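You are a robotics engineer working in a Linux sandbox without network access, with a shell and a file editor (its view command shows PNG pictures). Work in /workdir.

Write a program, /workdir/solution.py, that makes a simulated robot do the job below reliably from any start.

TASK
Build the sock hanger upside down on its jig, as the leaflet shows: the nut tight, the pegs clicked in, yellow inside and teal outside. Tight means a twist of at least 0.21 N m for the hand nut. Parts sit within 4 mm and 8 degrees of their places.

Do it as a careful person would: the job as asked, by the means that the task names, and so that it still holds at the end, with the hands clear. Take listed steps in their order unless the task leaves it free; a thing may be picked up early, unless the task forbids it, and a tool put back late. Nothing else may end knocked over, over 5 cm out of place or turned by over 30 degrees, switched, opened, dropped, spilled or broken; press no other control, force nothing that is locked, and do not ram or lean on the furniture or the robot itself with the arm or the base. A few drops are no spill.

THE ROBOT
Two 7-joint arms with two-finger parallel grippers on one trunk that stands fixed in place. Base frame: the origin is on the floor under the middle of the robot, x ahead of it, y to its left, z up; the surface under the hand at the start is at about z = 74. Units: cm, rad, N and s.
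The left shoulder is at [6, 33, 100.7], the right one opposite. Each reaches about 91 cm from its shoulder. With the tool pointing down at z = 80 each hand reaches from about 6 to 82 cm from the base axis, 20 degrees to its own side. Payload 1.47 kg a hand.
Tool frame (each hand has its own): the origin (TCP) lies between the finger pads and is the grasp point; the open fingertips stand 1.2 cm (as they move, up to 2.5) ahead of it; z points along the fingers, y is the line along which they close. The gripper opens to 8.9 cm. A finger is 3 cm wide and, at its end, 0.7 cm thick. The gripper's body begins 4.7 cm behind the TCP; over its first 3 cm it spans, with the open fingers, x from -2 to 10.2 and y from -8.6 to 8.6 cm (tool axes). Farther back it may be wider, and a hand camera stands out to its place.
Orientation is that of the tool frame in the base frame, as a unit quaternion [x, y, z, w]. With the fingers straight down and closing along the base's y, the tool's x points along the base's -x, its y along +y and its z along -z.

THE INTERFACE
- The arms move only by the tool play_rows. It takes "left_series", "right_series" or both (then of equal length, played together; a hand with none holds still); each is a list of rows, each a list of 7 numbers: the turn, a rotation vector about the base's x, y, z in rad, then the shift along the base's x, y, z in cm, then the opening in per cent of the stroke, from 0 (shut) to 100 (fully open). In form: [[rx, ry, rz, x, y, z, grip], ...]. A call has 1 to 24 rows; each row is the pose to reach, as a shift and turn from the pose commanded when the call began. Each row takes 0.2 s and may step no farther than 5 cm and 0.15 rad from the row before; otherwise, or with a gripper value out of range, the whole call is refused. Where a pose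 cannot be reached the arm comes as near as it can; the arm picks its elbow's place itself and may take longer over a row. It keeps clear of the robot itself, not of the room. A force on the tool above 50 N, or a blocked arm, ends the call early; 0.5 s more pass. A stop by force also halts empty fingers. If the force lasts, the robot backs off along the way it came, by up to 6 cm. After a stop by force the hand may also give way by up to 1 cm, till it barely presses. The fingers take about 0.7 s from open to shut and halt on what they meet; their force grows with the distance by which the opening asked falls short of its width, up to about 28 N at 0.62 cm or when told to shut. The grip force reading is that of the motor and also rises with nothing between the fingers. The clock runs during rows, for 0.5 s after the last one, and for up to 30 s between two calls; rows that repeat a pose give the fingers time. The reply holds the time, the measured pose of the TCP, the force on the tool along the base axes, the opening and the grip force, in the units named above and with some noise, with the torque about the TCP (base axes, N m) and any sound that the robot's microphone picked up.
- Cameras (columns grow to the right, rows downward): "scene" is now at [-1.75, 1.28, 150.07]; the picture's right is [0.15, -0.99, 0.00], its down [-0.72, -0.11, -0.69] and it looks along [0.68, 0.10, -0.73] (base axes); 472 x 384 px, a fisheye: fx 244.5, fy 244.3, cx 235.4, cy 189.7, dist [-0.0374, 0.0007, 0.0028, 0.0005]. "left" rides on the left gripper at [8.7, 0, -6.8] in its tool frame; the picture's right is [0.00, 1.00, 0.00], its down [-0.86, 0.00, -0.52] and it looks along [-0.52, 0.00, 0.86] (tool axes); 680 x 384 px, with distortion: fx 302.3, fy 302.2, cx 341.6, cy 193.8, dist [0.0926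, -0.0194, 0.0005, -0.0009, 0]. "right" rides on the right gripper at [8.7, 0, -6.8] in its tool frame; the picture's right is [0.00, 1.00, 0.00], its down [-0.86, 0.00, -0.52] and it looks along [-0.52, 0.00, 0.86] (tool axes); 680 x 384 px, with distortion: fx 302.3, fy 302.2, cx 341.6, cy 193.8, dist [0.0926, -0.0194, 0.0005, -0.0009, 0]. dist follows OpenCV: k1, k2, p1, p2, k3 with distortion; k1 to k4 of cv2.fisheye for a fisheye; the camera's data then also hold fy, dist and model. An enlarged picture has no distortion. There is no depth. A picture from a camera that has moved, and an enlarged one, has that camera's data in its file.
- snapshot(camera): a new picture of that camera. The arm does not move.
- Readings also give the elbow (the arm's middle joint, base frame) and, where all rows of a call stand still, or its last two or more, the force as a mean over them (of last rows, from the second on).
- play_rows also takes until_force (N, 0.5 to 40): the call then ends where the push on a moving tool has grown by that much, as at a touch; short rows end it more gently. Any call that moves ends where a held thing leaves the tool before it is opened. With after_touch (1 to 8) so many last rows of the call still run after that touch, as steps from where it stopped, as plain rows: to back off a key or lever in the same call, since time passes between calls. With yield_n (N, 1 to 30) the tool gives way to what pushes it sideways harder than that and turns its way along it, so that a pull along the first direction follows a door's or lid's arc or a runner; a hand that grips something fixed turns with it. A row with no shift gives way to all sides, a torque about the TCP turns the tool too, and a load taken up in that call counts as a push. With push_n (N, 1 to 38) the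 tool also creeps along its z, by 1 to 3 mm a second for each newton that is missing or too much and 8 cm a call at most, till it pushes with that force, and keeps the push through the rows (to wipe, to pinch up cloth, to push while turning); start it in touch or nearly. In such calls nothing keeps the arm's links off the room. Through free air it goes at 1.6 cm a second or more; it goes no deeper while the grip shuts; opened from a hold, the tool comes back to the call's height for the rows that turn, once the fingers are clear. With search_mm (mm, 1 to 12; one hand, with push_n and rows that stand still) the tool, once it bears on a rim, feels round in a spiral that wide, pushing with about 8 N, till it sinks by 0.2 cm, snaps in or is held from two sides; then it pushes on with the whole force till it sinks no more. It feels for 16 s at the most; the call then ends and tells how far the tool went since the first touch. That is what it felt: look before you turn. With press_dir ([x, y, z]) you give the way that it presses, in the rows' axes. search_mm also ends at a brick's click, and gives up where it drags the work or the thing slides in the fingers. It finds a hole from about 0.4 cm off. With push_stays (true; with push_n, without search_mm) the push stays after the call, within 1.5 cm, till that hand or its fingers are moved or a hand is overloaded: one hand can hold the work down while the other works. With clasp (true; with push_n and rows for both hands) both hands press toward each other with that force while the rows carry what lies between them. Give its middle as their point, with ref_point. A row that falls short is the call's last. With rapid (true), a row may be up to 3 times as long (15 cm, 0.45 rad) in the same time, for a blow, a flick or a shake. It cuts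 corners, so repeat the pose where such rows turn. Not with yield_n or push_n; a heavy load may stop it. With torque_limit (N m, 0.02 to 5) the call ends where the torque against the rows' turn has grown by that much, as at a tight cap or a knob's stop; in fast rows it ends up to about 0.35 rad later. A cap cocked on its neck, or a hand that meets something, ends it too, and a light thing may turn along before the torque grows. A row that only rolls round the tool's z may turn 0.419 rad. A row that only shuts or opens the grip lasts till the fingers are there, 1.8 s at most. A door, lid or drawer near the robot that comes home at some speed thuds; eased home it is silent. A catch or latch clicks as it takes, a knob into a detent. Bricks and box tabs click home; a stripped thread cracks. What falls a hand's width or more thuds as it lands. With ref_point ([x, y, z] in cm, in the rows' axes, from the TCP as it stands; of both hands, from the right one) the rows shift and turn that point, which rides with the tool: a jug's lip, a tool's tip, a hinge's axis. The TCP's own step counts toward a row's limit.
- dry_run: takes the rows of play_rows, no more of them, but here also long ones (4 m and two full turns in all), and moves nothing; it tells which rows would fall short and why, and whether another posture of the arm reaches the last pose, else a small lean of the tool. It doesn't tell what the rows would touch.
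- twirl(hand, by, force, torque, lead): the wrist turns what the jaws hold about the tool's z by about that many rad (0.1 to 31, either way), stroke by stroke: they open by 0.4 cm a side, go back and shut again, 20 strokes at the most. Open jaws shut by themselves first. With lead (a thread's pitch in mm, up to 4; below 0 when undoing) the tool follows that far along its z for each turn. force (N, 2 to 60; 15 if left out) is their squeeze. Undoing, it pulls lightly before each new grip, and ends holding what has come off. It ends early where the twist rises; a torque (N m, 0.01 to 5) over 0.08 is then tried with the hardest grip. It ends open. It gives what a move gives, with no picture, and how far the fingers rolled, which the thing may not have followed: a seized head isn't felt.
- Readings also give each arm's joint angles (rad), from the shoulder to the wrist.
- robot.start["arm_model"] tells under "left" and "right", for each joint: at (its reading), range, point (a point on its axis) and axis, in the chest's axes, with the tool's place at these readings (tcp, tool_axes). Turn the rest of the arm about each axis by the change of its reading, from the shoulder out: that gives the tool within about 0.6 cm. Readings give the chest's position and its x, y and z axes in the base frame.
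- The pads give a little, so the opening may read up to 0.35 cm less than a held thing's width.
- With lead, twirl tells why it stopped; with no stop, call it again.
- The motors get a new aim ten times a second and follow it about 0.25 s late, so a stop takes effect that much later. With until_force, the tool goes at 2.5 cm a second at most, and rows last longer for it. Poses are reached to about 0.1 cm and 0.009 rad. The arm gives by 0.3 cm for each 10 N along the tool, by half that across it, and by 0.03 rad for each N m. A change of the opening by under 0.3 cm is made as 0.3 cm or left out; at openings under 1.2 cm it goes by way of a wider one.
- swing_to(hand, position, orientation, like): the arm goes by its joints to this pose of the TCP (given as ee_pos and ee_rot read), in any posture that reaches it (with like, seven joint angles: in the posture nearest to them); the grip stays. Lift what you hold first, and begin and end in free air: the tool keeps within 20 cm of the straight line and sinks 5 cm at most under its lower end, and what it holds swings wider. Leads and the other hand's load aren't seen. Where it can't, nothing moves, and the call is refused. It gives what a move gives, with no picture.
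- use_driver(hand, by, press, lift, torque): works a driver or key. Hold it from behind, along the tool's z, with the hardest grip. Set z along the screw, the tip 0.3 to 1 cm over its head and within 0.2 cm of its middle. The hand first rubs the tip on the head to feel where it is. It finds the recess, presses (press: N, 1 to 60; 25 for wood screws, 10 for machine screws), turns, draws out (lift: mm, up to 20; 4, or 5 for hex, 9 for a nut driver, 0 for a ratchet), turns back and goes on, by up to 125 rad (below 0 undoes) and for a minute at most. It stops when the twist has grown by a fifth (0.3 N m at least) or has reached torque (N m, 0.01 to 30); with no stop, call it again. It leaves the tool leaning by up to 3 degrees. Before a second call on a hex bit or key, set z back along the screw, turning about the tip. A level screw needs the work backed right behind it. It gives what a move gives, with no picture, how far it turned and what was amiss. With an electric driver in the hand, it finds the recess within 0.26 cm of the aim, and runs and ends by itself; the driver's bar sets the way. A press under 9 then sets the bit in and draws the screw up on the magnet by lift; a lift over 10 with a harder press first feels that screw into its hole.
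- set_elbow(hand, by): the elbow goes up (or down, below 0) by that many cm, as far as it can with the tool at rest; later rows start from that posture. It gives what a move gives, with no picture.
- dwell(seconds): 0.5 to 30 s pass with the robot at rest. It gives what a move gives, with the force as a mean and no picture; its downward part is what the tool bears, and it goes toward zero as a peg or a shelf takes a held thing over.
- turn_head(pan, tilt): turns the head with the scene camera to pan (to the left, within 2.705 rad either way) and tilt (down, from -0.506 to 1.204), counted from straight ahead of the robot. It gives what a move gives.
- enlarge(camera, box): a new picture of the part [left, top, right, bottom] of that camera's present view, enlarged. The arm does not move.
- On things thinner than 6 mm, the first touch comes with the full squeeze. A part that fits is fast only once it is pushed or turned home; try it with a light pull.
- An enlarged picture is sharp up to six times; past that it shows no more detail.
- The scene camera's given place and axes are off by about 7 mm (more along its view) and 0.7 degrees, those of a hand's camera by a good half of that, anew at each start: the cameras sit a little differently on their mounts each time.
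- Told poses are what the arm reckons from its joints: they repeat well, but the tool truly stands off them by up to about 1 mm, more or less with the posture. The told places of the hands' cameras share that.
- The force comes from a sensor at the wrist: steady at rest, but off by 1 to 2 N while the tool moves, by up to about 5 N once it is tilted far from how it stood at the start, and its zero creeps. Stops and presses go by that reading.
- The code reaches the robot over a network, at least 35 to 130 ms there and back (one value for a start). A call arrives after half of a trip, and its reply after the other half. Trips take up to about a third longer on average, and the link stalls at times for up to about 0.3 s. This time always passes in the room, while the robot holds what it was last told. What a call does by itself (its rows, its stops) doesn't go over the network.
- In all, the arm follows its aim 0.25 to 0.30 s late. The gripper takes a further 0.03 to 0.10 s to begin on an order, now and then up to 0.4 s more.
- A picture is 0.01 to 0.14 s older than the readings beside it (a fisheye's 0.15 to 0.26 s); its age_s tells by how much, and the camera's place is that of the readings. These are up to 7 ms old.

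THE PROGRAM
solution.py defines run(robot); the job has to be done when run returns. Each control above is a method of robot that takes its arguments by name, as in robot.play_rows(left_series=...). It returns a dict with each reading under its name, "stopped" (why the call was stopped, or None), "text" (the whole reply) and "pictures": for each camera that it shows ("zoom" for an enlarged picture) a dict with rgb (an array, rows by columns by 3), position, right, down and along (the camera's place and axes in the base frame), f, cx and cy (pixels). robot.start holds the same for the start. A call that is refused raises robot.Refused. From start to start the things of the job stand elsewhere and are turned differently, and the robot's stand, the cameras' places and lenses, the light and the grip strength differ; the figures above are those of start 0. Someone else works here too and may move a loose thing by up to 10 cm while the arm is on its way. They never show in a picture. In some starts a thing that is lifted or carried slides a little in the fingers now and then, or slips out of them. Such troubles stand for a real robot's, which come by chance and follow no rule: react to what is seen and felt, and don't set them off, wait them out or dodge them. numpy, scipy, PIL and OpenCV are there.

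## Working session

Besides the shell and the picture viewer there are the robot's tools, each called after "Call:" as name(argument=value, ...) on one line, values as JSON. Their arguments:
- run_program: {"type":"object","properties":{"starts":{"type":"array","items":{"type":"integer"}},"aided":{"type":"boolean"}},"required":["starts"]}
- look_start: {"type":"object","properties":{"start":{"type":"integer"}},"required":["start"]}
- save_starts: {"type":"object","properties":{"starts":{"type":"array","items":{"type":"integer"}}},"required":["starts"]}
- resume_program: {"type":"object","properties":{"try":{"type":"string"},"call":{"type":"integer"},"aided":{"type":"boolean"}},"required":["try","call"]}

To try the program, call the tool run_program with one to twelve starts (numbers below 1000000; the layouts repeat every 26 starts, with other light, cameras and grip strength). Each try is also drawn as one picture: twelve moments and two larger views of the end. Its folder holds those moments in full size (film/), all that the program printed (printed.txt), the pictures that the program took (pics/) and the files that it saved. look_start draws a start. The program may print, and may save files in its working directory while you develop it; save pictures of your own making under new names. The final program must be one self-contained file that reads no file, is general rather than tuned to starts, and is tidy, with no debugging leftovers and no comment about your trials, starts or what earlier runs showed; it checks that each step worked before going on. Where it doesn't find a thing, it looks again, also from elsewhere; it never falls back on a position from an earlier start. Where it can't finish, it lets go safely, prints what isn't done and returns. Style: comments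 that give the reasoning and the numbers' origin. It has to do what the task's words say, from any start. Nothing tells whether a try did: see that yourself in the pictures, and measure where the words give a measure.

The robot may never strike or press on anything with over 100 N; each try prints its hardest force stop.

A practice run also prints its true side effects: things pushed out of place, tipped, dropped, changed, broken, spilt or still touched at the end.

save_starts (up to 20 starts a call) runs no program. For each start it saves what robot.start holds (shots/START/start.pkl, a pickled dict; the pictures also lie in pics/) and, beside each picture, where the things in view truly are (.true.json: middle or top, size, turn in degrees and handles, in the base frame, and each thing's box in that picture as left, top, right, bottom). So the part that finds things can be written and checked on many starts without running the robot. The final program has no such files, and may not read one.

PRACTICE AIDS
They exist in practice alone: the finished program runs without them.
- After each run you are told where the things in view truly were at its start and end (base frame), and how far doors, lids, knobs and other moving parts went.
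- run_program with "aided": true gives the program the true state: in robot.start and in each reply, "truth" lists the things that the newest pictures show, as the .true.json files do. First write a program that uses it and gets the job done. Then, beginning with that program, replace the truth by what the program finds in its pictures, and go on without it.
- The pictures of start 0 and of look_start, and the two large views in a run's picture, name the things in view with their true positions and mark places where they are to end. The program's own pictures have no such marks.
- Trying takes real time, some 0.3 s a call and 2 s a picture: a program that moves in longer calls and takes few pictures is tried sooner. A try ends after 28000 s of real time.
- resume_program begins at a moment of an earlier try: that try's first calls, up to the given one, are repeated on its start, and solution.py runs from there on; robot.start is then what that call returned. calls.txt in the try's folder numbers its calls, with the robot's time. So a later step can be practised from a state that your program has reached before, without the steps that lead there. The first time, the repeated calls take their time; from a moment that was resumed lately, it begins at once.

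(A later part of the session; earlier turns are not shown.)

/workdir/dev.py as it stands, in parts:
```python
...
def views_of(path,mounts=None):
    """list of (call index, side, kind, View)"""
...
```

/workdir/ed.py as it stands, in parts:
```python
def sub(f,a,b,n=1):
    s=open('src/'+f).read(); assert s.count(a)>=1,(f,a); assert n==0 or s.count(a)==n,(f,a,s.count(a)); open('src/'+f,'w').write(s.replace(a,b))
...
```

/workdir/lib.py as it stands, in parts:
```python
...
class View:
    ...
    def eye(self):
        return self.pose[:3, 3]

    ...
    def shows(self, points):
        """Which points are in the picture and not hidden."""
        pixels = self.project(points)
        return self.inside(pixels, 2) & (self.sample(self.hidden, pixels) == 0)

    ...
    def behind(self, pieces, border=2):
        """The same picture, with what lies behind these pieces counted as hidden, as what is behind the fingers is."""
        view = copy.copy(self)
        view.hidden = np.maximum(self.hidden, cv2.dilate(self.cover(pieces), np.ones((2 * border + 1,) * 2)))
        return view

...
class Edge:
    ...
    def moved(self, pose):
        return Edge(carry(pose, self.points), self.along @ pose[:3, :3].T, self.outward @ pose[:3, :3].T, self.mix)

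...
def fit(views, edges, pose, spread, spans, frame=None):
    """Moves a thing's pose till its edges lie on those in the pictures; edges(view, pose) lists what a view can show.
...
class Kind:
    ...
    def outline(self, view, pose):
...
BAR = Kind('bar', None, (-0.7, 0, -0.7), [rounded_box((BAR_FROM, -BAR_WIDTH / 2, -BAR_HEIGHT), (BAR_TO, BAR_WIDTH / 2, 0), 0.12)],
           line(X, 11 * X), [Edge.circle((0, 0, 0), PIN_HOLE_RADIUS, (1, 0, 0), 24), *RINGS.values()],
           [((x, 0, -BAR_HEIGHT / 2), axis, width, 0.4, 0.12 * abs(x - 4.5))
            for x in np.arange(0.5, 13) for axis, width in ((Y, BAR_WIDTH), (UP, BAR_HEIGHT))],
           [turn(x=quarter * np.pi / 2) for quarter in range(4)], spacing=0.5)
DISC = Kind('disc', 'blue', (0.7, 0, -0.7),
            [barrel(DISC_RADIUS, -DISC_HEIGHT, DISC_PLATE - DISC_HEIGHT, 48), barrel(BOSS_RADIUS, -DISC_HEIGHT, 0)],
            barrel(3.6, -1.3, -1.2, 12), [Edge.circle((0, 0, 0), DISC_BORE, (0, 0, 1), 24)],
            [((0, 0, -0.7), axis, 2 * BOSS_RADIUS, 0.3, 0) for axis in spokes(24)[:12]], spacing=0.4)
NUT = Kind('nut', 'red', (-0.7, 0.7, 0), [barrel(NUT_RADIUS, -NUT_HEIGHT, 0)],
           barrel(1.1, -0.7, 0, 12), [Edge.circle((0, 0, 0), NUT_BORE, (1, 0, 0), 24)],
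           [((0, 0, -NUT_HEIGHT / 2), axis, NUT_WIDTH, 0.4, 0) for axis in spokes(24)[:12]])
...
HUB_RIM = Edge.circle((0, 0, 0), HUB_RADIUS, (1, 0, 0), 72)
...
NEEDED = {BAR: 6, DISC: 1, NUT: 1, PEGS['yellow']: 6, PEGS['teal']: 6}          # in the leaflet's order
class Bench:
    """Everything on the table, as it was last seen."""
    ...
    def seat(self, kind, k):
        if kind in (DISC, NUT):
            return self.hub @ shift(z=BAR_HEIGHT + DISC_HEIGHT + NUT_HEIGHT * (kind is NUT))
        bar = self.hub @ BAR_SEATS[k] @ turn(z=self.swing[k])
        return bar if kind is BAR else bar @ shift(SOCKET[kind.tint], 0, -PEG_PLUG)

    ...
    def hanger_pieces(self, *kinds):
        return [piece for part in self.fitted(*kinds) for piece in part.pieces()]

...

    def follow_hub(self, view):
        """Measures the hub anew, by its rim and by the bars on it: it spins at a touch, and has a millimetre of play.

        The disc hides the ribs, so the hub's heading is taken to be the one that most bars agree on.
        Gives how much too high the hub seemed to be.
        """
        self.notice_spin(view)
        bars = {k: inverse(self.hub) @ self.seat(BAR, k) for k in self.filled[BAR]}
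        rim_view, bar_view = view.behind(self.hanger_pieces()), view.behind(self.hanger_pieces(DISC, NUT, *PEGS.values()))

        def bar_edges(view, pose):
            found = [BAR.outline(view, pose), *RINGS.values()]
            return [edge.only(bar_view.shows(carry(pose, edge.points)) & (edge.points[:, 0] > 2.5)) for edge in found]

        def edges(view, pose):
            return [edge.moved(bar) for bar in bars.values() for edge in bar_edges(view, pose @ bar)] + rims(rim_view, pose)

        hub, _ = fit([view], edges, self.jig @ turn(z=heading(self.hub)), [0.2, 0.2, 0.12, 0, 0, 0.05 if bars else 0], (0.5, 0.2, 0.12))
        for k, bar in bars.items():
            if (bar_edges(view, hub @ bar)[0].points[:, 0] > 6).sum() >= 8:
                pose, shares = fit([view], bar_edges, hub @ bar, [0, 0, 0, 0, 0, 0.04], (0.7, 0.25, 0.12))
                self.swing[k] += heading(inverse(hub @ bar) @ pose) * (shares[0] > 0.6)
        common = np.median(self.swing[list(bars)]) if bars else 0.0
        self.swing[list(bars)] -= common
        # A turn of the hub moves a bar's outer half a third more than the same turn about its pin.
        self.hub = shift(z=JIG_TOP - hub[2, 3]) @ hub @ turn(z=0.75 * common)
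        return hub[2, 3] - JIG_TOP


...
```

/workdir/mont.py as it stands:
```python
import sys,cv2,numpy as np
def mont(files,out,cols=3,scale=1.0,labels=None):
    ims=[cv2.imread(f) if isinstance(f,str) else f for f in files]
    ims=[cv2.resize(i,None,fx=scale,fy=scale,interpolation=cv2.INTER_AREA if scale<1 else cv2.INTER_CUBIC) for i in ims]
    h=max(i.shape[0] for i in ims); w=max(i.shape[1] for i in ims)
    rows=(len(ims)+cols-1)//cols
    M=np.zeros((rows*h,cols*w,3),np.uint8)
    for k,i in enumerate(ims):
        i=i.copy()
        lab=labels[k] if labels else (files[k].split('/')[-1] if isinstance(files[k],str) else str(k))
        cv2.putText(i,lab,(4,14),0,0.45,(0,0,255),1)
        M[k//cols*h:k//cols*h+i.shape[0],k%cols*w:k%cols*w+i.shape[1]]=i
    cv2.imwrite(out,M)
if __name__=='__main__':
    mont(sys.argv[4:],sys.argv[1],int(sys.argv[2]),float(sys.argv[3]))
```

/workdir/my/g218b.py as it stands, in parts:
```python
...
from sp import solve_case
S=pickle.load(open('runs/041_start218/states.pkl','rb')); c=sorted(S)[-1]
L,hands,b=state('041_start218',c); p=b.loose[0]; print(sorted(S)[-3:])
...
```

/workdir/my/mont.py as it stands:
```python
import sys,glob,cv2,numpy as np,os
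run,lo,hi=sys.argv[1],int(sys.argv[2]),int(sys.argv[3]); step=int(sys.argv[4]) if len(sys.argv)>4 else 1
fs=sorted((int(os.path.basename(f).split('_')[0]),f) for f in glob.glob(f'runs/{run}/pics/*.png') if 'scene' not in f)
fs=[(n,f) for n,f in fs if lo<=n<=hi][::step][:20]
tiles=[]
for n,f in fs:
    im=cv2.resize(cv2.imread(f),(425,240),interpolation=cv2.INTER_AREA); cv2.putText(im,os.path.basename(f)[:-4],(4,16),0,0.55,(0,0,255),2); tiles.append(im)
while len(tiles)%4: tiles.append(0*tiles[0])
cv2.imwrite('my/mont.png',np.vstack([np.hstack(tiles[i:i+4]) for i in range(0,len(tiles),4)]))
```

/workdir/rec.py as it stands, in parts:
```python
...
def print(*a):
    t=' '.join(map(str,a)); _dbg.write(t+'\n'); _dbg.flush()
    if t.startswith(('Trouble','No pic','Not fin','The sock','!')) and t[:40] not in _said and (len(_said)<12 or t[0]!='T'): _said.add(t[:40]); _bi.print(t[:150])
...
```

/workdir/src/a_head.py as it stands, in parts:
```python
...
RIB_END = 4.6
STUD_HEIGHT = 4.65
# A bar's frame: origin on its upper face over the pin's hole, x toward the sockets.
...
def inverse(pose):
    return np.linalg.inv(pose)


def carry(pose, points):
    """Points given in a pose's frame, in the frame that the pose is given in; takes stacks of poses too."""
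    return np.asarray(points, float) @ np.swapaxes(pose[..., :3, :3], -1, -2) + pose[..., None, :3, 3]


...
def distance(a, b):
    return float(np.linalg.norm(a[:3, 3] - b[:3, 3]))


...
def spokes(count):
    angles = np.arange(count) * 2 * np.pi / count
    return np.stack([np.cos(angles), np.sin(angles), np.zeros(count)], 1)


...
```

View /workdir/my/mont.png

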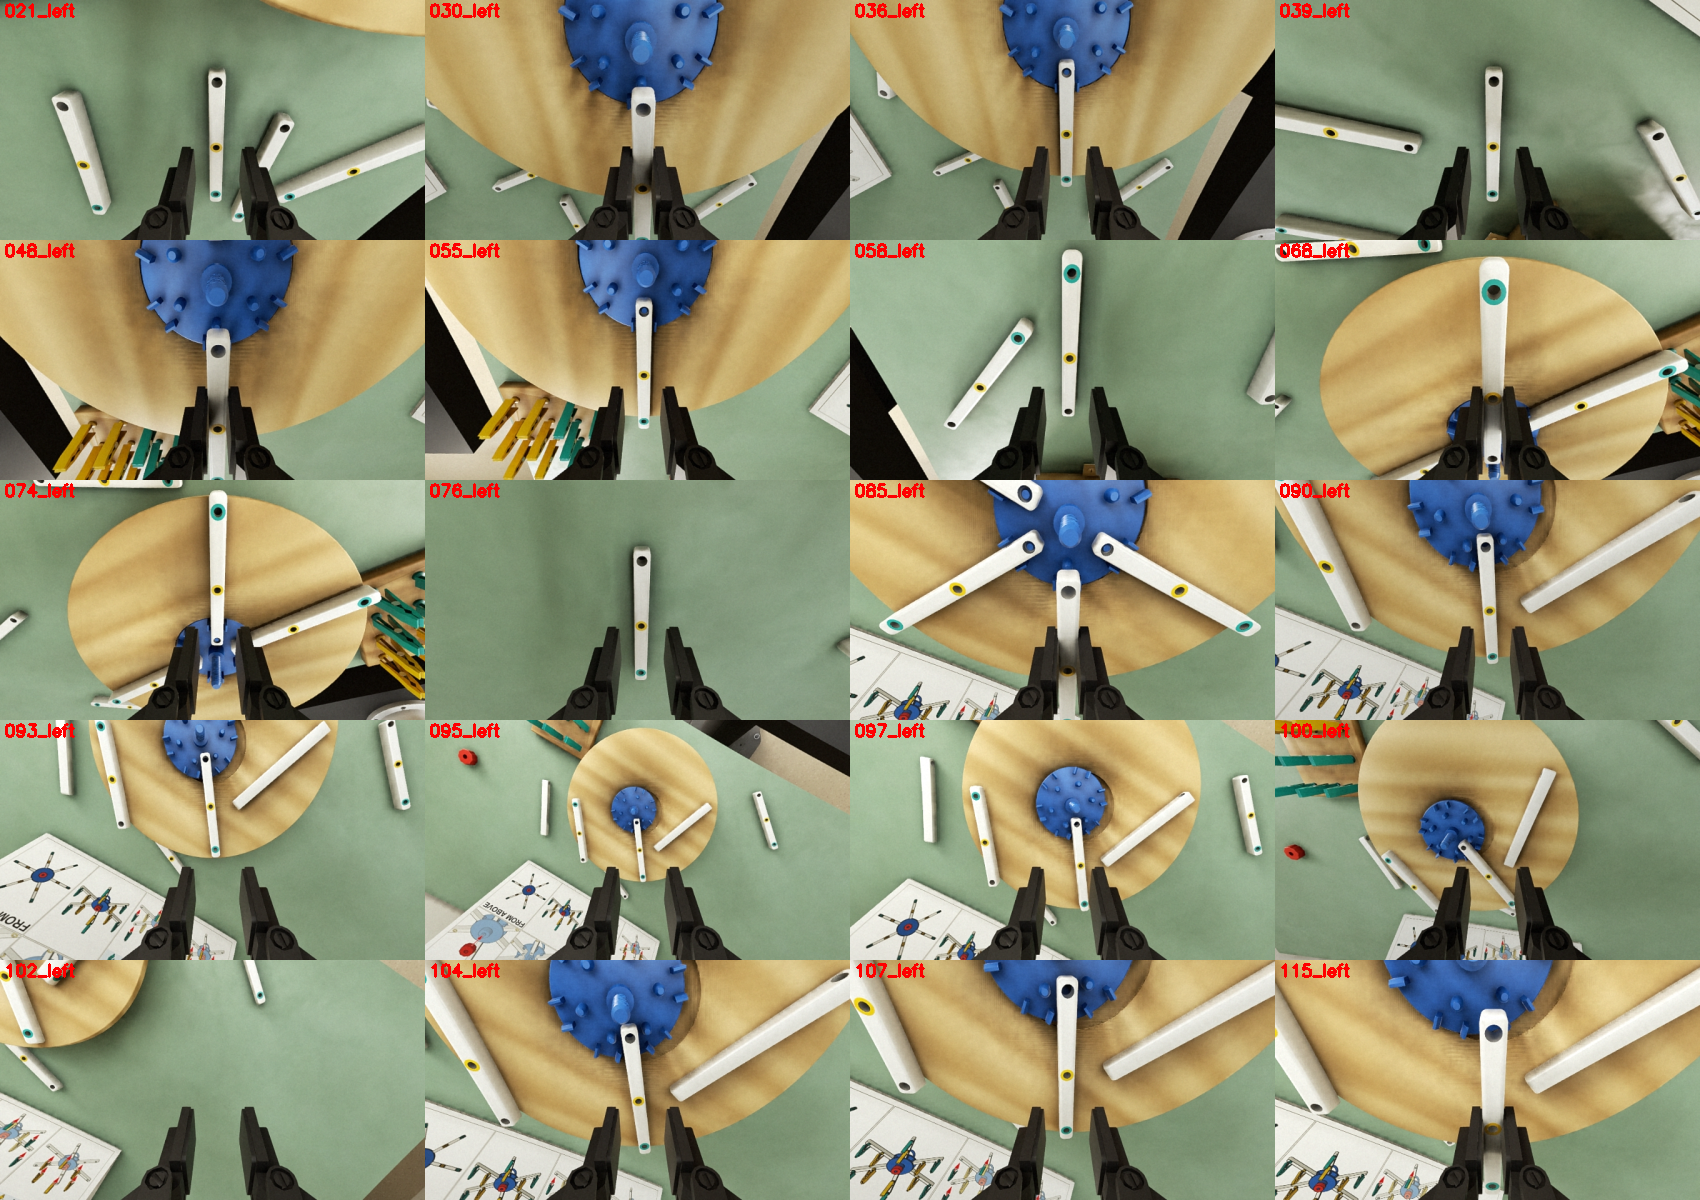

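```bash
cd /workdir && sed -n 52,82p runs/048_start308/calls.txt | tr '\n' ';'; echo; cat runs/048_start308/pics/085_left.json; echo; cat runs/048_start308/pics/090_left.json; echo; ls runs/048_start308/pics/*.png | sed 's/.*\///' | sort -n | head -24 | tr '\n' ' '; python3 - <<'EOF'
import cv2,numpy as np
a=[cv2.resize(cv2.imread(f'/workdir/runs/048_start308/pics/{n}_left.png'),None,fx=1.25,fy=1.25) for n in ('085','090','097','104')]
cv2.imwrite('/workdir/my/mont.png',np.vstack([np.hstack(a[:2]),np.hstack(a[2:])]))
EOF
```

```text
52 110.7 s play_rows;53 112.6 s play_rows;54 112.7 s snapshot;55 113.8 s play_rows;56 116.2 s play_rows;57 117.3 s play_rows;58 118.9 s play_rows;59 118.9 s snapshot;60 121.9 s play_rows;61 122.0 s snapshot;62 124.7 s play_rows;63 125.8 s play_rows;64 126.6 s play_rows;65 127.5 s play_rows;66 130.7 s play_rows;67 132.6 s play_rows;68 132.7 s snapshot;69 133.8 s play_rows;70 136.2 s play_rows;71 137.4 s play_rows;72 138.9 s play_rows;73 138.9 s snapshot;74 140.5 s play_rows;75 140.6 s snapshot;76 143.1 s play_rows;77 143.2 s snapshot;78 147.1 s play_rows;79 147.2 s snapshot;80 150.0 s play_rows;81 150.0 s snapshot;82 153.5 s play_rows;
{"position": [44.77, -12.14, 94.49], "right": [-0.555, 0.8318, -0.0036], "down": [0.7112, 0.4767, 0.5167], "along": [0.4315, 0.2842, -0.8562], "f": 302.3, "cx": 341.6, "cy": 193.8, "fy": 302.2, "dist": [0.0926, -0.0194, 0.0005, -0.0009, 0], "model": "radial", "age_s": 0.037}
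{"position": [44.64, -12.09, 97.45], "right": [-0.5479, 0.8366, -0.0023], "down": [0.7151, 0.4698, 0.5176], "along": [0.4341, 0.282, -0.8556], "f": 302.3, "cx": 341.6, "cy": 193.8, "fy": 302.2, "dist": [0.0926, -0.0194, 0.0005, -0.0009, 0], "model": "radial", "age_s": 0.039}
000_left.png 000_right.png 000_scene.png 006_scene.png 008_right.png 011_right.png 016_left.png 019_left.png 021_left.png 030_left.png 036_left.png 039_left.png 048_left.png 055_left.png 058_left.png 068_left.png 074_left.png 076_left.png 085_left.png 090_left.png 093_left.png 095_left.png 097_left.png 100_left.png 
```

View /workdir/my/mont.png

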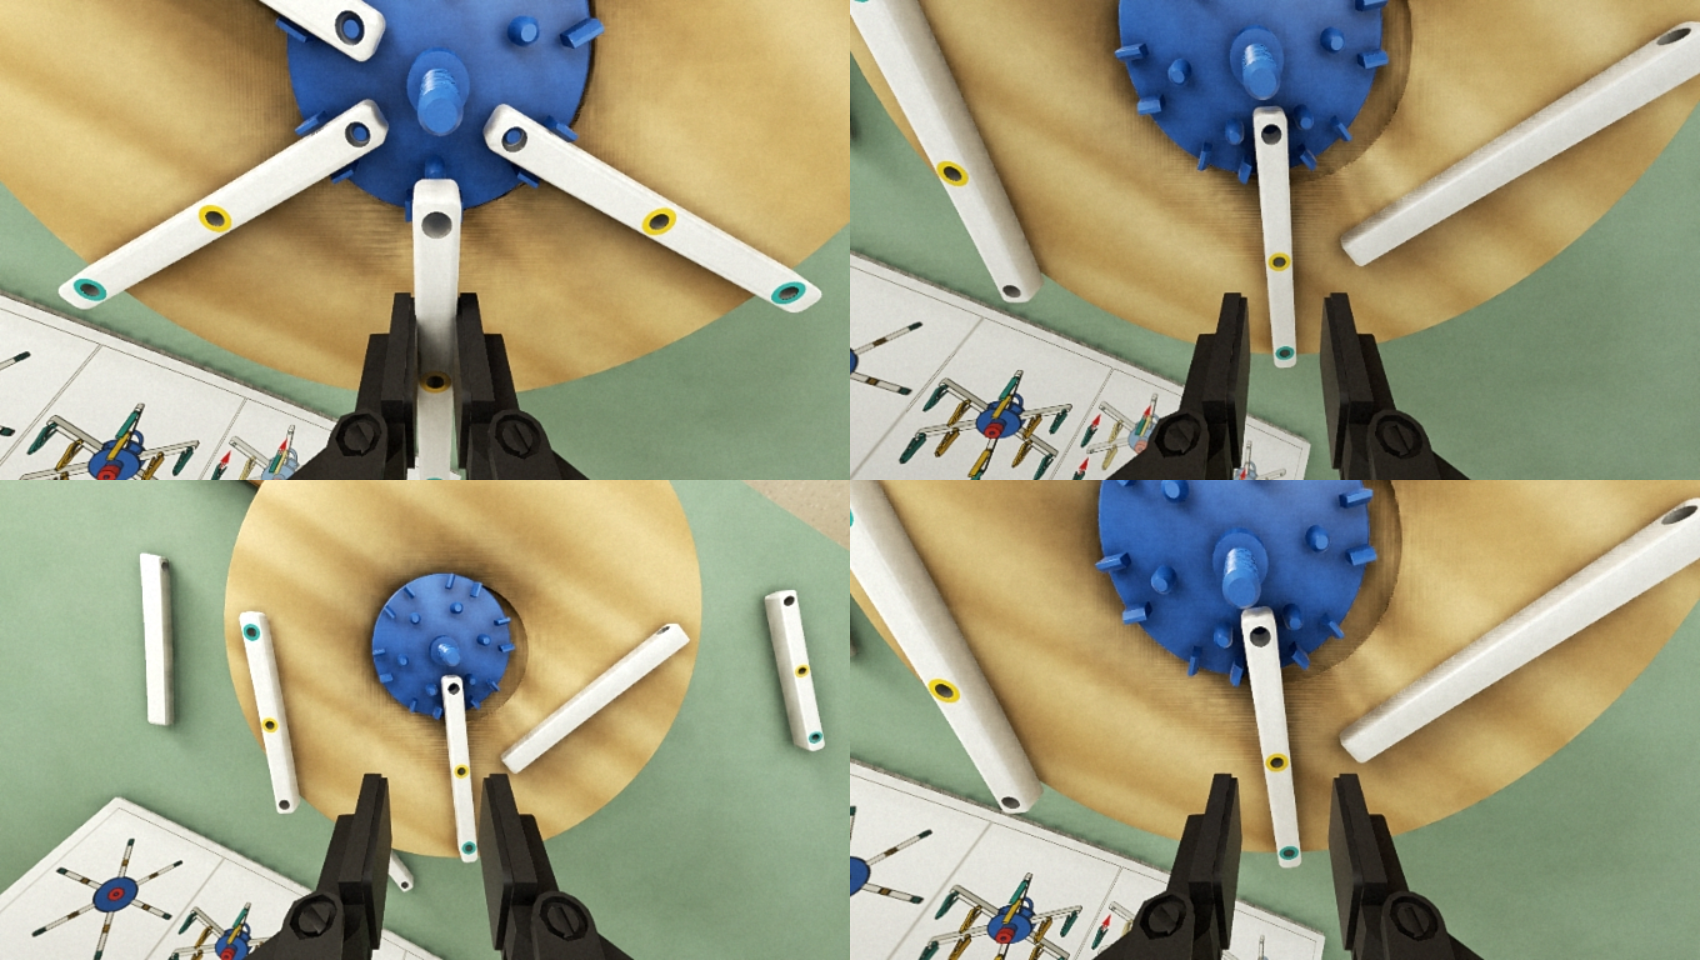

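```bash
cd /workdir && cat > my/ends.py <<'EOF'
import sys,glob,cv2,numpy as np
tiles=[]
for d in sorted(glob.glob(f'runs/{sys.argv[1]}_start*')):
    f=sorted(glob.glob(d+'/film/*.png'))[-1]; im=cv2.imread(f); h,w=im.shape[:2]
    im=cv2.resize(im[int(.1*h):int(.68*h),int(.24*w):int(.8*w)],(440,370),interpolation=cv2.INTER_CUBIC); cv2.putText(im,d[-3:],(4,20),0,0.7,(0,0,255),2); tiles.append(im)
while len(tiles)%4: tiles.append(0*tiles[0])
print(h,w)
cv2.imwrite('my/mont.png',np.vstack([np.hstack(tiles[i:i+4]) for i in range(0,len(tiles),4)]))
EOF
python3 my/ends.py 048
```

```text
400 640
```

View /workdir/my/mont.png

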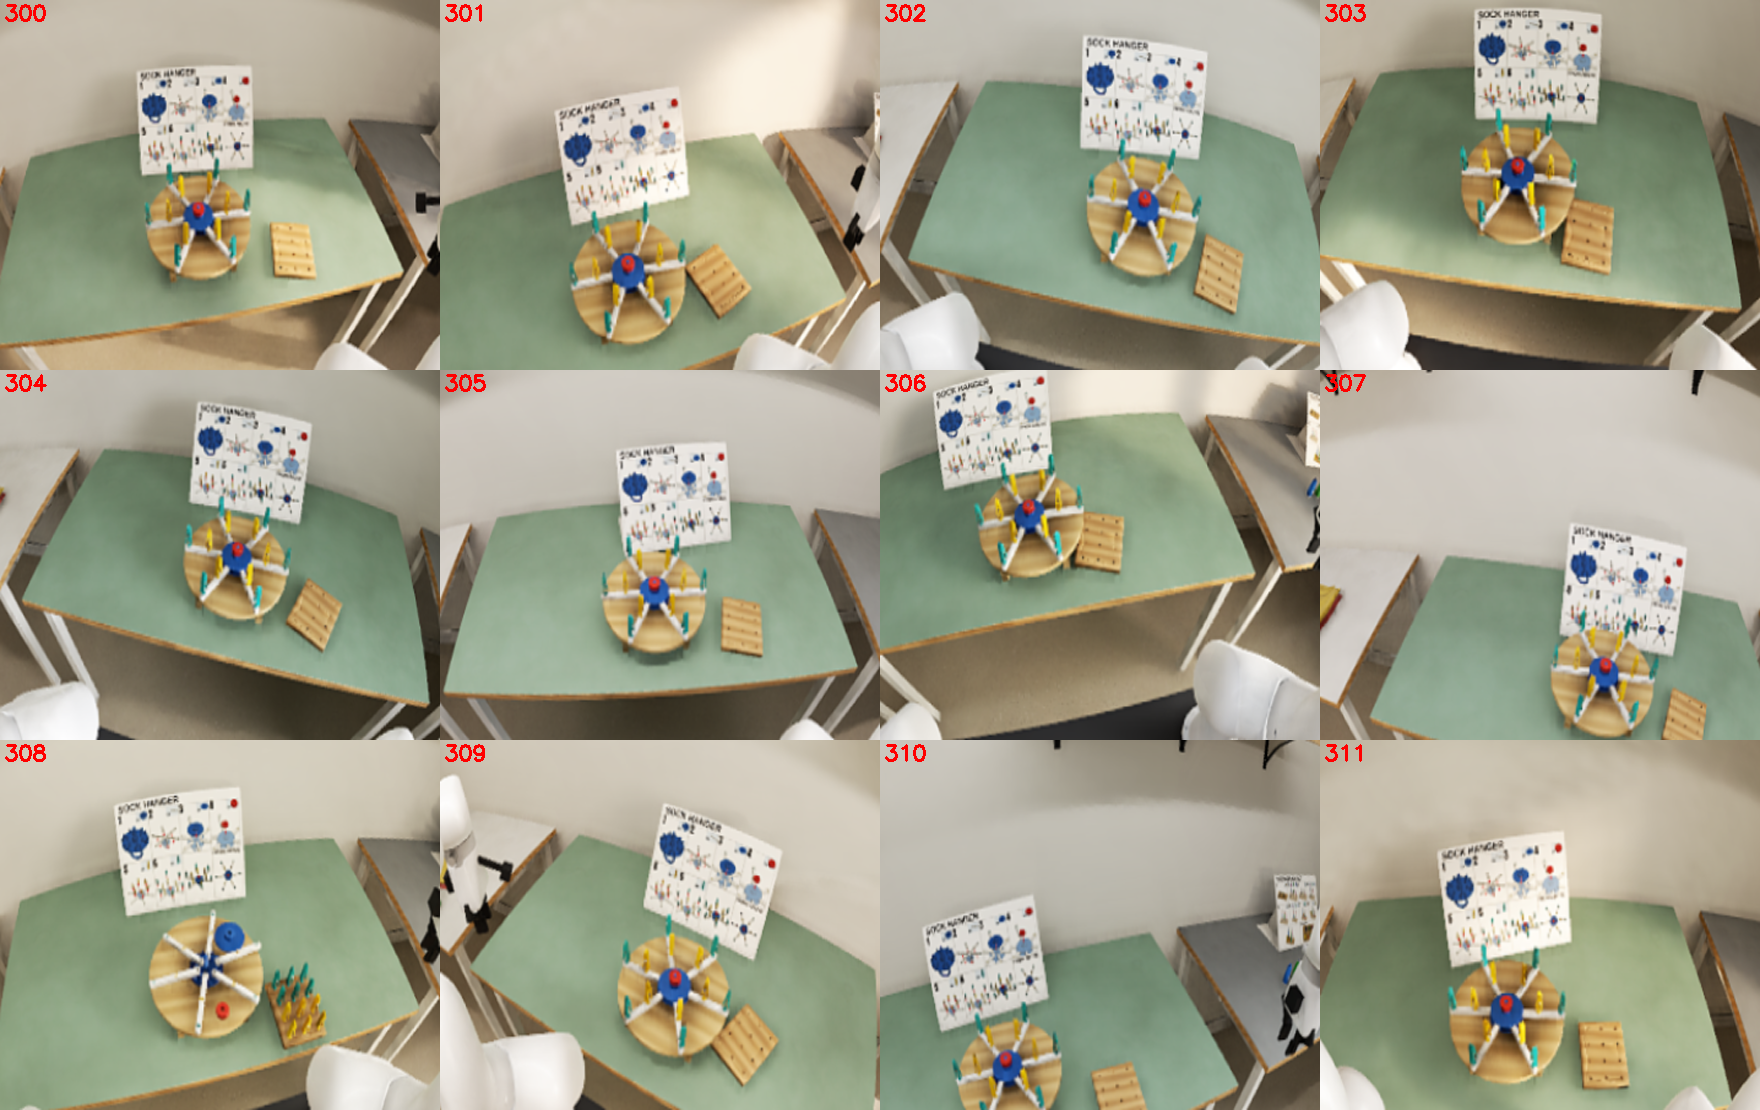

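```bash
cd /workdir && cat dev.py | head -40; awk '{print $1,$2,$4}' runs/048_start309/calls.txt | awk 'BEGIN{p=0}{printf "%s:%s:%.1f ", $1, substr($3,1,2), $2-p; p=$2}' | tr ' ' '\n' | sed -n '118,560p' | tr '\n' ' ' | cut -c1-5200
```

```text
import pickle, numpy as np, cv2
from lib import *
from mont import mont
def pose_of(r,side):
    p=shift(*r[side+'_ee_pos']); p[:3,:3]=Rotation.from_quat(r[side+'_ee_rot']).as_matrix(); return p
def views_of(path,mounts=None):
    """list of (call index, side, kind, View)"""
    L=pickle.load(open(path,'rb')); out=[]; last=L[0][2]
    for i,(n,k,r) in enumerate(L):
        if isinstance(r,dict) and 'left_ee_pos' in r: last=r
        if n in('snapshot','enlarge'):
            side=k['camera']; key=side if n=='snapshot' else 'zoom'
            if side=='scene': out.append((i,side,key,View(r['pictures'][key]))); continue
            out.append((i,side,key,View(r['pictures'][key],pose_of(last,side),(mounts or {}).get(side,CAMERA_MOUNT),last[side+'_grip_width'])))
    return L,out
def bgr(v): return np.ascontiguousarray(np.clip(v.rgb,0,255).astype(np.uint8)[...,::-1])
def dots(im,px,col=(0,0,255),s=1,r=1):
    for p in np.reshape(px,(-1,2)):
        if abs(p).max()<5000: cv2.circle(im,(int(round((p[0]+.5)*s*16-8)),int(round((p[1]+.5)*s*16-8))),int(r*16),col,-1,cv2.LINE_AA,4)
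    return im
def show_edges(v,edges,pose,s=1,span=None):
    im=cv2.resize(bgr(v),None,fx=s,fy=s,interpolation=cv2.INTER_CUBIC)
    for e in edges:
        dots(im,v.project(carry(pose,e.points)),(0,0,255),s,0.8)
        if span: dots(im,e.find(v,pose,span)[1],(0,255,0),s,0.6)
    return im
np.set_printoptions(precision=3,suppress=True,linewidth=170)
def calibrated_views(run):
    L=pickle.load(open(run+'/log.pkl','rb')); mounts={}
    class R:
        def __init__(s,r): s.start=r
        def snapshot(s,camera): return s.start
    S=run.rstrip('/').split('start')[-1]
    import os
    r=pickle.load(open(f'shots/{S}/start.pkl','rb')) if os.path.exists(f'shots/{S}') else L[0][2]
    for s in ('left','right'):
        h=Hand(R(r),s); h.calibrate(); mounts[s]=h.mount
    L,V=views_of(run+'/log.pkl',mounts)
    return L,{i:v for i,s,k,v in V}
def crop(im,px,m=30):
118:pl:3.0 119:sn:0.1 120:pl:0.9 121:pl:2.6 122:pl:1.2 123:pl:0.8 124:pl:1.0 125:pl:3.5 126:se:1.6 127:pl:2.0 128:sn:0.0 129:pl:1.3 130:pl:3.8 131:pl:1.2 132:pl:1.6 133:sn:0.1 134:pl:4.1 135:se:1.1 136:sw:4.4 137:pl:4.8 138:pl:1.4 139:sn:0.0 140:pl:1.6 141:sn:0.1 142:pl:2.6 143:pl:1.4 144:pl:0.8 145:pl:1.8 146:pl:2.9 147:pl:2.0 148:sn:0.0 149:pl:1.3 150:pl:2.1 151:pl:1.2 152:pl:1.6 153:sn:0.0 154:pl:1.5 155:sn:0.0 156:pl:2.9 157:pl:1.4 158:pl:0.8 159:pl:1.0 160:pl:1.8 161:pl:2.0 162:sn:0.1 163:pl:1.2 164:pl:2.7 165:pl:1.2 166:pl:1.6 167:sn:0.0 168:pl:5.2 169:pl:1.9 170:pl:2.5 171:pl:1.2 172:pl:2.0 173:pl:1.0 174:pl:2.8 175:pl:0.8 176:pl:1.7 177:pl:1.2 178:pl:1.2 179:pl:1.0 180:pl:0.8 181:pl:1.2 182:pl:1.2 183:pl:1.2 184:pl:1.2 185:pl:1.3 186:pl:1.2 187:pl:1.2 188:pl:1.7 189:pl:1.0 190:pl:0.8 191:pl:1.2 192:pl:1.0 193:pl:1.2 194:pl:0.8 195:pl:0.8 196:pl:1.2 197:pl:1.2 198:pl:1.2 199:pl:1.2 200:pl:1.2 201:pl:1.2 202:pl:1.2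 203:pl:1.6 204:pl:1.1 205:pl:0.8 206:pl:1.2 207:pl:5.1 208:pl:1.6 209:pl:3.0 210:pl:0.8 211:pl:1.2 212:pl:4.6 213:pl:1.6 214:pl:3.0 215:pl:0.8 216:pl:1.2 217:pl:5.0 218:pl:1.6 219:pl:3.0 220:pl:0.8 221:pl:1.2 222:pl:1.2 223:pl:1.6 224:pl:0.8 225:pl:0.8 226:pl:1.2 227:pl:1.2 228:pl:1.2 229:pl:1.2 230:pl:1.2 231:pl:1.2 232:pl:1.2 233:pl:1.2 234:pl:1.0 235:pl:0.8 236:pl:1.2 237:pl:1.0 238:pl:1.2 239:pl:0.8 240:pl:0.8 241:pl:1.2 242:pl:1.4 243:pl:1.2 244:pl:1.2 245:pl:1.2 246:pl:1.2 247:pl:1.2 248:pl:1.2 249:pl:1.1 250:pl:0.8 251:pl:1.2 252:pl:1.5 253:pl:1.3 254:pl:1.2 255:pl:0.8 256:pl:1.2 257:pl:1.2 258:pl:1.2 259:pl:1.2 260:pl:1.2 261:pl:1.2 262:pl:1.2 263:pl:1.6 264:pl:1.0 265:pl:0.8 266:pl:1.4 267:pl:0.9 268:pl:1.2 269:pl:0.8 270:pl:0.8 271:pl:1.8 272:pl:1.2 273:pl:1.2 274:pl:1.2 275:pl:1.2 276:pl:1.2 277:pl:1.2 278:pl:1.6 279:pl:1.0 280:pl:0.9 281:pl:1.1 282:pl:5.5 283:pl:1.6 284:pl:3.1 285:pl:0.8 286:pl:1.2 287:pl:2.1 288:pl:1.2 289:pl:1.4 290:pl:0.8 291:pl:1.2 292:pl:1.2 293:pl:1.2 294:pl:1.2 295:pl:1.2 296:pl:1.2 297:pl:1.2 298:pl:1.6 299:pl:1.0 300:pl:0.8 301:pl:1.2 302:pl:3.4 303:pl:1.2 304:pl:2.0 305:pl:0.9 306:pl:1.1 307:pl:1.2 308:pl:1.2 309:pl:1.3 310:pl:1.2 311:pl:1.2 312:pl:1.2 313:pl:1.2 314:pl:1.0 315:pl:0.8 316:pl:1.2 317:pl:1.3 318:pl:1.2 319:pl:1.0 320:pl:0.8 321:pl:1.4 322:pl:1.2 323:pl:1.2 324:pl:1.2 325:pl:1.2 326:pl:1.2 327:pl:1.2 328:pl:1.2 329:pl:1.2 330:pl:1.2 331:pl:1.2 332:pl:1.2 333:pl:1.2 334:pl:1.2 335:pl:1.2 336:pl:1.2 337:pl:1.2 338:pl:1.2 339:pl:1.2 340:pl:1.2 341:pl:1.2 342:pl:1.2 343:pl:1.2 344:pl:1.2 345:pl:1.2 346:pl:1.2 347:pl:1.2 348:pl:1.2 349:pl:1.2 350:pl:1.2 351:pl:1.2 352:pl:1.2 353:pl:1.2 354:pl:1.2 355:pl:1.2 356:pl:1.3 357:pl:1.1 358:pl:1.3 359:pl:1.2 360:pl:1.2 361:pl:1.2 362:pl:1.6 363:pl:2.2 364:pl:0.8 365:pl:1.2 366:pl:1.4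 367:pl:1.2 368:pl:1.2 369:pl:0.8 370:pl:1.2 371:pl:1.2 372:pl:1.2 373:pl:1.2 374:pl:1.2 375:pl:1.2 376:pl:1.2 377:pl:1.2 378:pl:1.2 379:pl:1.2 380:pl:1.2 381:pl:1.2 382:pl:1.2 383:pl:1.2 384:pl:1.2 385:pl:1.2 386:pl:1.2 387:pl:1.2 388:pl:1.3 389:pl:1.2 390:pl:1.2 391:pl:1.3 392:pl:1.1 393:pl:1.3 394:pl:1.1 395:pl:1.3 396:pl:1.2 397:pl:1.2 398:pl:1.4 399:pl:1.2 400:pl:1.2 401:pl:1.2 402:pl:1.2 403:pl:1.2 404:pl:1.2 405:pl:1.3 406:pl:1.2 407:pl:1.2 408:pl:1.2 409:pl:1.2 410:pl:1.2 411:pl:2.0 412:pl:2.2 413:pl:0.8 414:pl:1.3 415:pl:1.3 416:pl:1.2 417:pl:1.2 418:pl:0.8 419:pl:1.2 420:pl:1.3 421:pl:1.1 422:pl:1.2 423:pl:1.3 424:pl:1.1 425:pl:1.3 426:pl:1.1 427:pl:1.2 428:pl:1.3 429:pl:1.2 430:pl:1.2 431:pl:1.6 432:pl:2.6 433:pl:0.8 434:pl:1.4 435:pl:3.0 436:pl:1.6 437:pl:3.1 438:pl:0.8 439:pl:1.2 440:pl:3.0 441:pl:1.8 442:pl:3.2 443:pl:0.9 444:pl:1.2 445:pl:3.0 446:pl:1.2 447:pl:3.0 448:pl:0.8 449:pl:1.2 450:pl:3.0 451:pl:1.2 452:pl:3.0 453:pl:0.8 454:pl:1.2 455:pl:3.0 456:pl:1.2 457:pl:3.0 458:pl:0.8 459:pl:1.2 460:pl:3.0 461:pl:1.6 462:pl:3.0 463:pl:0.8 464:pl:2.2 465:pl:3.0 466:pl:1.6 467:pl:3.0 468:pl:0.8 469:pl:1.2 470:pl:3.0 471:pl:1.1 472:pl:0.8 473:pl:1.2 474:pl:3.0 475:pl:0.8 476:pl:1.2 477:pl:3.0 478:pl:1.2 479:pl:3.0 480:pl:0.8 481:pl:1.2 482:pl:3.2 483:pl:2.2 484:pl:1.2 485:pl:1.2 486:pl:4.8 487:pl:1.8 488:pl:1.8 489:pl:1.6 490:pl:2.0 491:sn:0.1 492:pl:1.2 493:pl:1.7 494:pl:1.2 495:pl:1.6 496:sn:0.0 497:pl:2.1 498:sn:0.1 499:pl:2.2 500:sn:0.0 501:pl:1.9 502:sn:0.0 503:pl:2.7 504:pl:1.2 505:pl:0.8 506:pl:1.0 507:pl:1.7 508:pl:2.0 509:sn:0.0 510:pl:1.3 511:pl:3.0 512:pl:1.2 513:pl:1.6 514:sn:0.1 515:pl:5.0 516:pl:2.0 517:pl:2.6 518:pl:1.4 519:pl:1.8 520:pl:1.5 521:pl:0.9 522:pl:0.7 523:pl:1.3 524:pl:4.6 525:pl:1.1 526:pl:3.0 527:pl:0.9 528:pl:1.1 529:pl:4.7 530:pl:1.2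 531:pl:3.0 532:pl:0.8 533:pl:1.6 534:pl:4.2 535:pl:1.2 536:pl:3.0 537:pl:0.8 538:pl:1.4 539:pl:5.5 540:pl:1.6 541:pl:3.0 542:pl:0.8 543:pl:1.4 544:pl:4.3 545:pl:1.2 546:pl:3.0 547:pl:0.8 548:pl:1.8 549:pl:4.2 550:pl:1.2 551:pl:3.0 552:pl:0.8 553:pl:1.4 554:pl:7.4 555:pl:3.6 556:pl:1.2 557:pl:3.0 558:pl:0.9 559:pl:1.2 560:pl:6.2 
```

```bash
cd /workdir && ls runs/048_start309/pics/*.png | sed 's/.*\///' | sort -n | tr '\n' ' ' | cut -c1-1200; ls runs | tail -40 | tr '\n' ' '
```

```text
000_left.png 000_right.png 000_scene.png 008_scene.png 012_right.png 014_right.png 019_left.png 022_left.png 024_left.png 034_left.png 040_left.png 043_left.png 052_left.png 058_left.png 061_left.png 069_left.png 076_left.png 080_left.png 088_left.png 096_left.png 098_left.png 101_left.png 109_left.png 114_left.png 117_left.png 120_left.png 128_left.png 134_left.png 136_left.png 139_left.png 141_left.png 143_left.png 145_left.png 156_left.png 161_left.png 168_left.png 171_left.png 178_left.png 184_left.png 186_left.png 194_left.png 199_left.png 541_left.png 546_left.png 548_left.png 550_left.png 552_left.png 560_left.png 565_left.png 639_left.png 641_left.png 648_left.png 661_left.png 663_left.png 670_left.png 679_left.png 681_left.png 689_left.png 701_left.png 703_left.png 710_left.png 720_left.png 722_left.png 731_left.png 740_left.png 742_left.png 749_left.png 761_left.png 763_left.png 765_left.png 773_left.png 804_left.png 806_left.png 814_left.png 823_left.png 825_left.png 832_left.png 844_left.png 846_left.png 854_left.png 864_left.png 866_left.png 873_left.png 885_left.png 887_left.png 894_left.png 907_left.png 909_left.png 
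034_start208 034_start209 034_start210 034_start211 035_start210 036_start210 037_start210 038_start210 039_start210 040_start204 041_start202 041_start203 041_start204 041_start210 041_start212 041_start213 041_start214 041_start215 041_start216 041_start217 041_start218 041_start219 042_start212 043_start212 044_start212 045_start212 046_start218 047_start218 048_start300 048_start301 048_start302 048_start303 048_start304 048_start305 048_start306 048_start307 048_start308 048_start309 048_start310 048_start311 
```

```bash
cd /workdir && python3 - <<'EOF'
import cv2,numpy as np
a=[cv2.resize(cv2.imread(f'/workdir/runs/048_start309/pics/{n}_left.png'),None,fx=0.82,fy=0.82,interpolation=cv2.INTER_AREA) for n in ('184','194','199','541','546','548','560','565','639')]
cv2.imwrite('/workdir/my/mont.png',np.vstack([np.hstack(a[i:i+3]) for i in (0,3,6)]))
EOF
```

```text
(no output)
```

View /workdir/my/mont.png

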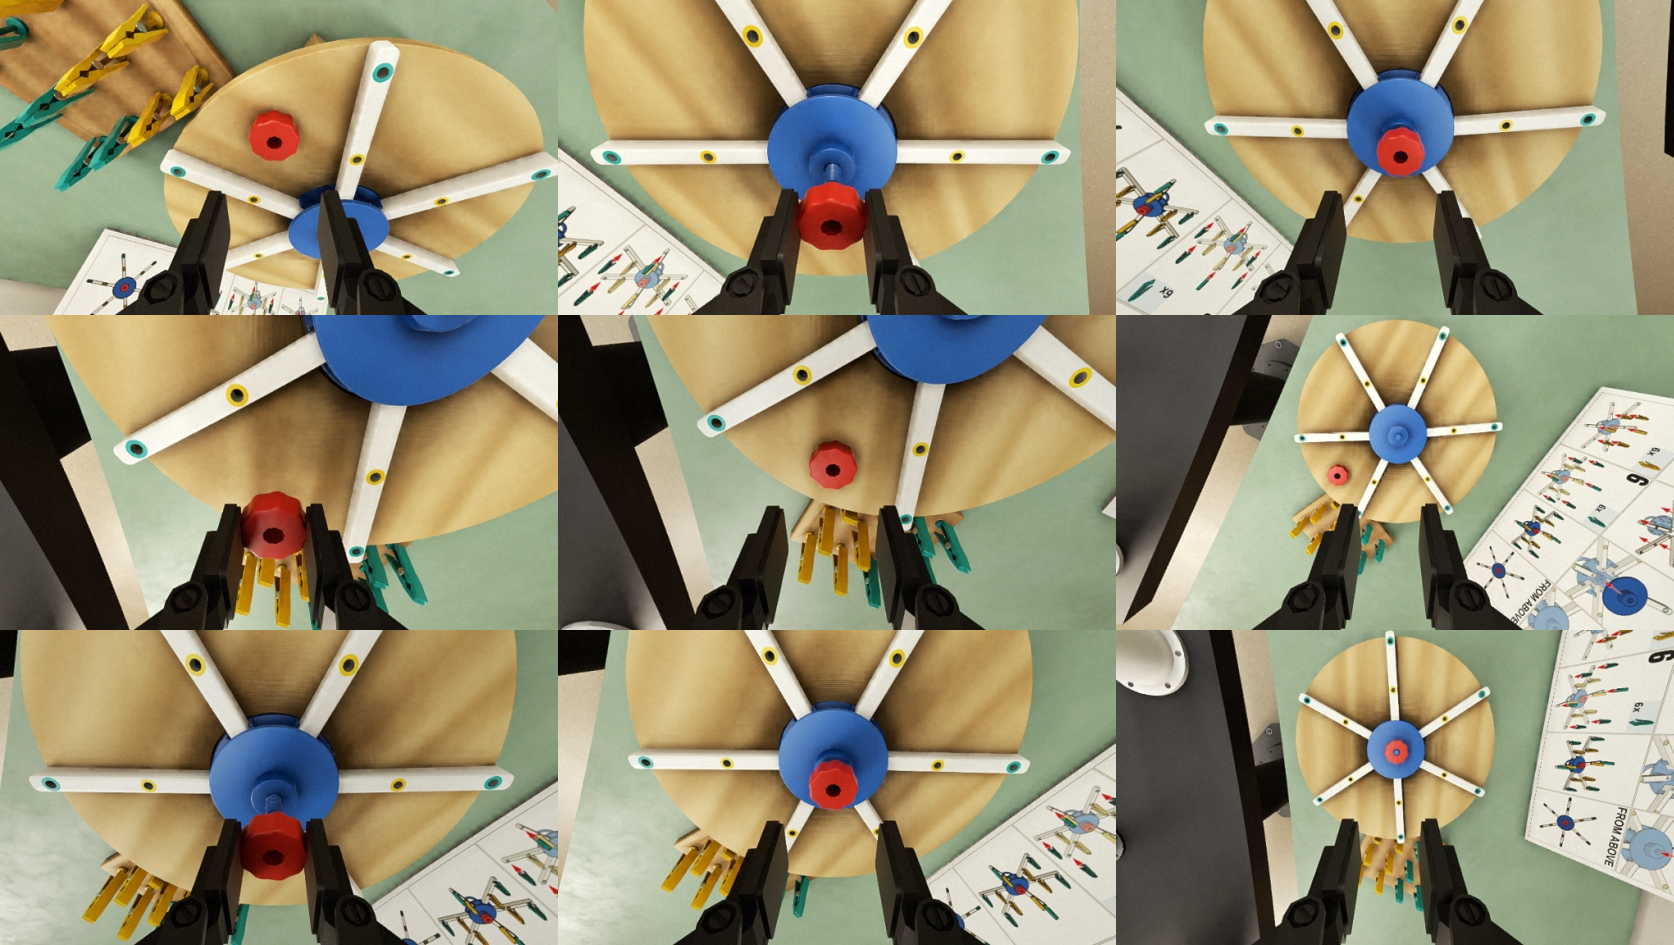

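```bash
cd /workdir && cat ed.py && python3 - <<'EOF'
from ed import *
sub('src/a_head.py','STUD_HEIGHT = 4.65','STUD_HEIGHT, STUD_WIDTH = 4.65, 1.0')
sub('src/g_bench.py','''    def follow_hub(self, view):''','''    def thrown_hub(self, view):
        """Where the hub lies if a jolt has thrown it out of the jig's recess, else None; a fitted disc shows that in its stead."""
        disc = inverse(self.hub) @ self.seat(DISC, 0)
        view = view.behind(self.hanger_pieces(BAR) if not self.filled[DISC] else [])

        def edges(view, pose):
            return [DISC.outline(view, pose @ disc).moved(disc) if self.filled[DISC] else HUB_RIM]

        hub, shares = fit([view], edges, self.hub, [2, 2, 0, 0, 0, 0], (2.0, 0.8, 0.3, 0.15))
        print(' thrown?', (hub - self.jig)[:2, 3].round(2), shares.round(2))  # DEBUG
        return hub if shares[0] > 0.4 and distance(hub, self.jig) > 0.5 else None

    def follow_hub(self, view):''')
EOF
./build.sh && cat > my/th.py <<'EOF'
import sys,glob,json,types; sys.path.insert(0,'.')
from dev import *
KINDS={k.name:k for k in NEEDED}
def load(st):
    b=Bench(np.zeros(3),np.eye(4)); b.__dict__.update(st['bench']); b.filled={KINDS[n]:v for n,v in st['filled'].items()}; return b
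import lib,io,contextlib
for run in sys.argv[1:]:
    S={c:pickle.loads(v) for c,v in pickle.load(open(run+'/states.pkl','rb')).items()}
    st=S[min(S)]; L,V=views_of(run+'/log.pkl',{'right':st['hands'][0][0],'left':st['hands'][1][0]})
    out=[]
    for c,st in sorted(S.items()):
        b=load(st)
        if b.filled[NUT]: break
        nxt=min([x for x in S if x>c]+[10**6])
        for i,side,k,v in V:
            if side!='scene' and c-8<=i<=c and v.shows(carry(b.jig,5*spokes(12))).mean()>0.9 and i==max(j for j,*_ in V if j<=c):
                f=io.StringIO()
                with contextlib.redirect_stdout(f): r=b.thrown_hub(v)
                out.append(f"{len(b.filled[BAR])}{'D'*len(b.filled[DISC])}r{np.linalg.norm(v.eye-b.jig[:3,3]):.0f}"+f.getvalue()[8:-1].replace('  ',' ')+('!!!' if r is not None else ''))
    print(run[-3:],' '.join(out),flush=True)
EOF
time python3 my/th.py runs/041_start20[2-4] runs/041_start21[0,3-9]
```

```text
def sub(f,a,b,n=1):
    s=open('src/'+f).read(); assert s.count(a)>=1,(f,a); assert n==0 or s.count(a)==n,(f,a,s.count(a)); open('src/'+f,'w').write(s.replace(a,b))
def between(f,a,b,new):
    s=open('src/'+f).read(); i=s.index(a); j=s.index(b,i) if b else len(s); open('src/'+f,'w').write(s[:i]+new+s[j:])Traceback (most recent call last):
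  File "<stdin>", line 2, in <module>
  File "/workdir/ed.py", line 2, in sub
    s=open('src/'+f).read(); assert s.count(a)>=1,(f,a); assert n==0 or s.count(a)==n,(f,a,s.count(a)); open('src/'+f,'w').write(s.replace(a,b))
      ~~~~^^^^^^^^^^
FileNotFoundError: [Errno 2] No such file or directory: 'src/src/a_head.py'
Traceback (most recent call last):
  File "/workdir/my/th.py", line 18, in <module>
    with contextlib.redirect_stdout(f): r=b.thrown_hub(v)
                                          ^^^^^^^^^^^^
AttributeError: 'Bench' object has no attribute 'thrown_hub'

real	0m1.403s
user	0m0.985s
sys	0m0.539s
```

```bash
cd /workdir && python3 - <<'EOF'
from ed import *
sub('a_head.py','STUD_HEIGHT = 4.65','STUD_HEIGHT, STUD_WIDTH = 4.65, 1.0')
sub('g_bench.py','''    def follow_hub(self, view):''','''    def thrown_hub(self, view):
        """Where the hub lies if a jolt has thrown it out of the jig's recess, else None; a fitted disc shows that in its stead."""
        disc = inverse(self.hub) @ self.seat(DISC, 0)
        view = view.behind(self.hanger_pieces(BAR) if not self.filled[DISC] else [])

        def edges(view, pose):
            return [DISC.outline(view, pose @ disc).moved(disc) if self.filled[DISC] else HUB_RIM]

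        hub, shares = fit([view], edges, self.hub, [2, 2, 0, 0, 0, 0], (2.0, 0.8, 0.3, 0.15))
        print(' thrown?', (hub - self.jig)[:2, 3].round(2), shares.round(2))  # DEBUG
        return hub if shares[0] > 0.4 and distance(hub, self.jig) > 0.5 else None

    def follow_hub(self, view):''')
EOF
cat src/[a-m]_*.py > lib.py; cp my/final_048.py solution.py; time python3 my/th.py runs/041_start20[2-4] runs/041_start21[0,3-9]
```

```text
202 5r18 [-0.1  0.01] [0.88] 6r40 [-0.13 -0.01] [0.64] 6Dr19 [0.09 0.14] [0.97] 6Dr22 [0.01 0.22] [0.96]
203 2r28 [0.2 0.09] [0.72] 6r40 [0.26 0.12] [0.68]
204 6r40 [0.16 0.12] [0.85] 6Dr19 [0.17 0.08] [1.]
210 6r40 [ 0.  -0.03] [0.52]
213 6r40 [-0.04 0.13] [0.87] 6Dr19 [ 0.17 -0.04] [0.98]
214 6r40 [-0.09 0.01] [0.79] 6Dr20 [-0.01 -0.02] [1.]
215 6r40 [-0.11 -0.02] [0.89] 6Dr19 [0.01 0.05] [1.]
216 4r19 [-0.09 -0.13] [0.89] 6r40 [ 0. -0.2] [0.5]
217 6r40 [-0.17 0.02] [0.97] 6Dr18 [0.03 0. ] [0.99]
218 2r40 [ 0.  -0.05] [0.79] 6r40 [-0.12 0.06] [0.86] 6Dr20 [0.01 0.07] [0.93]
219 6r40 [-0.2  0.04] [0.74] 6Dr20 [0.01 0.06] [0.94]
real	0m6.752s
user	0m4.715s
sys	0m2.067s
```

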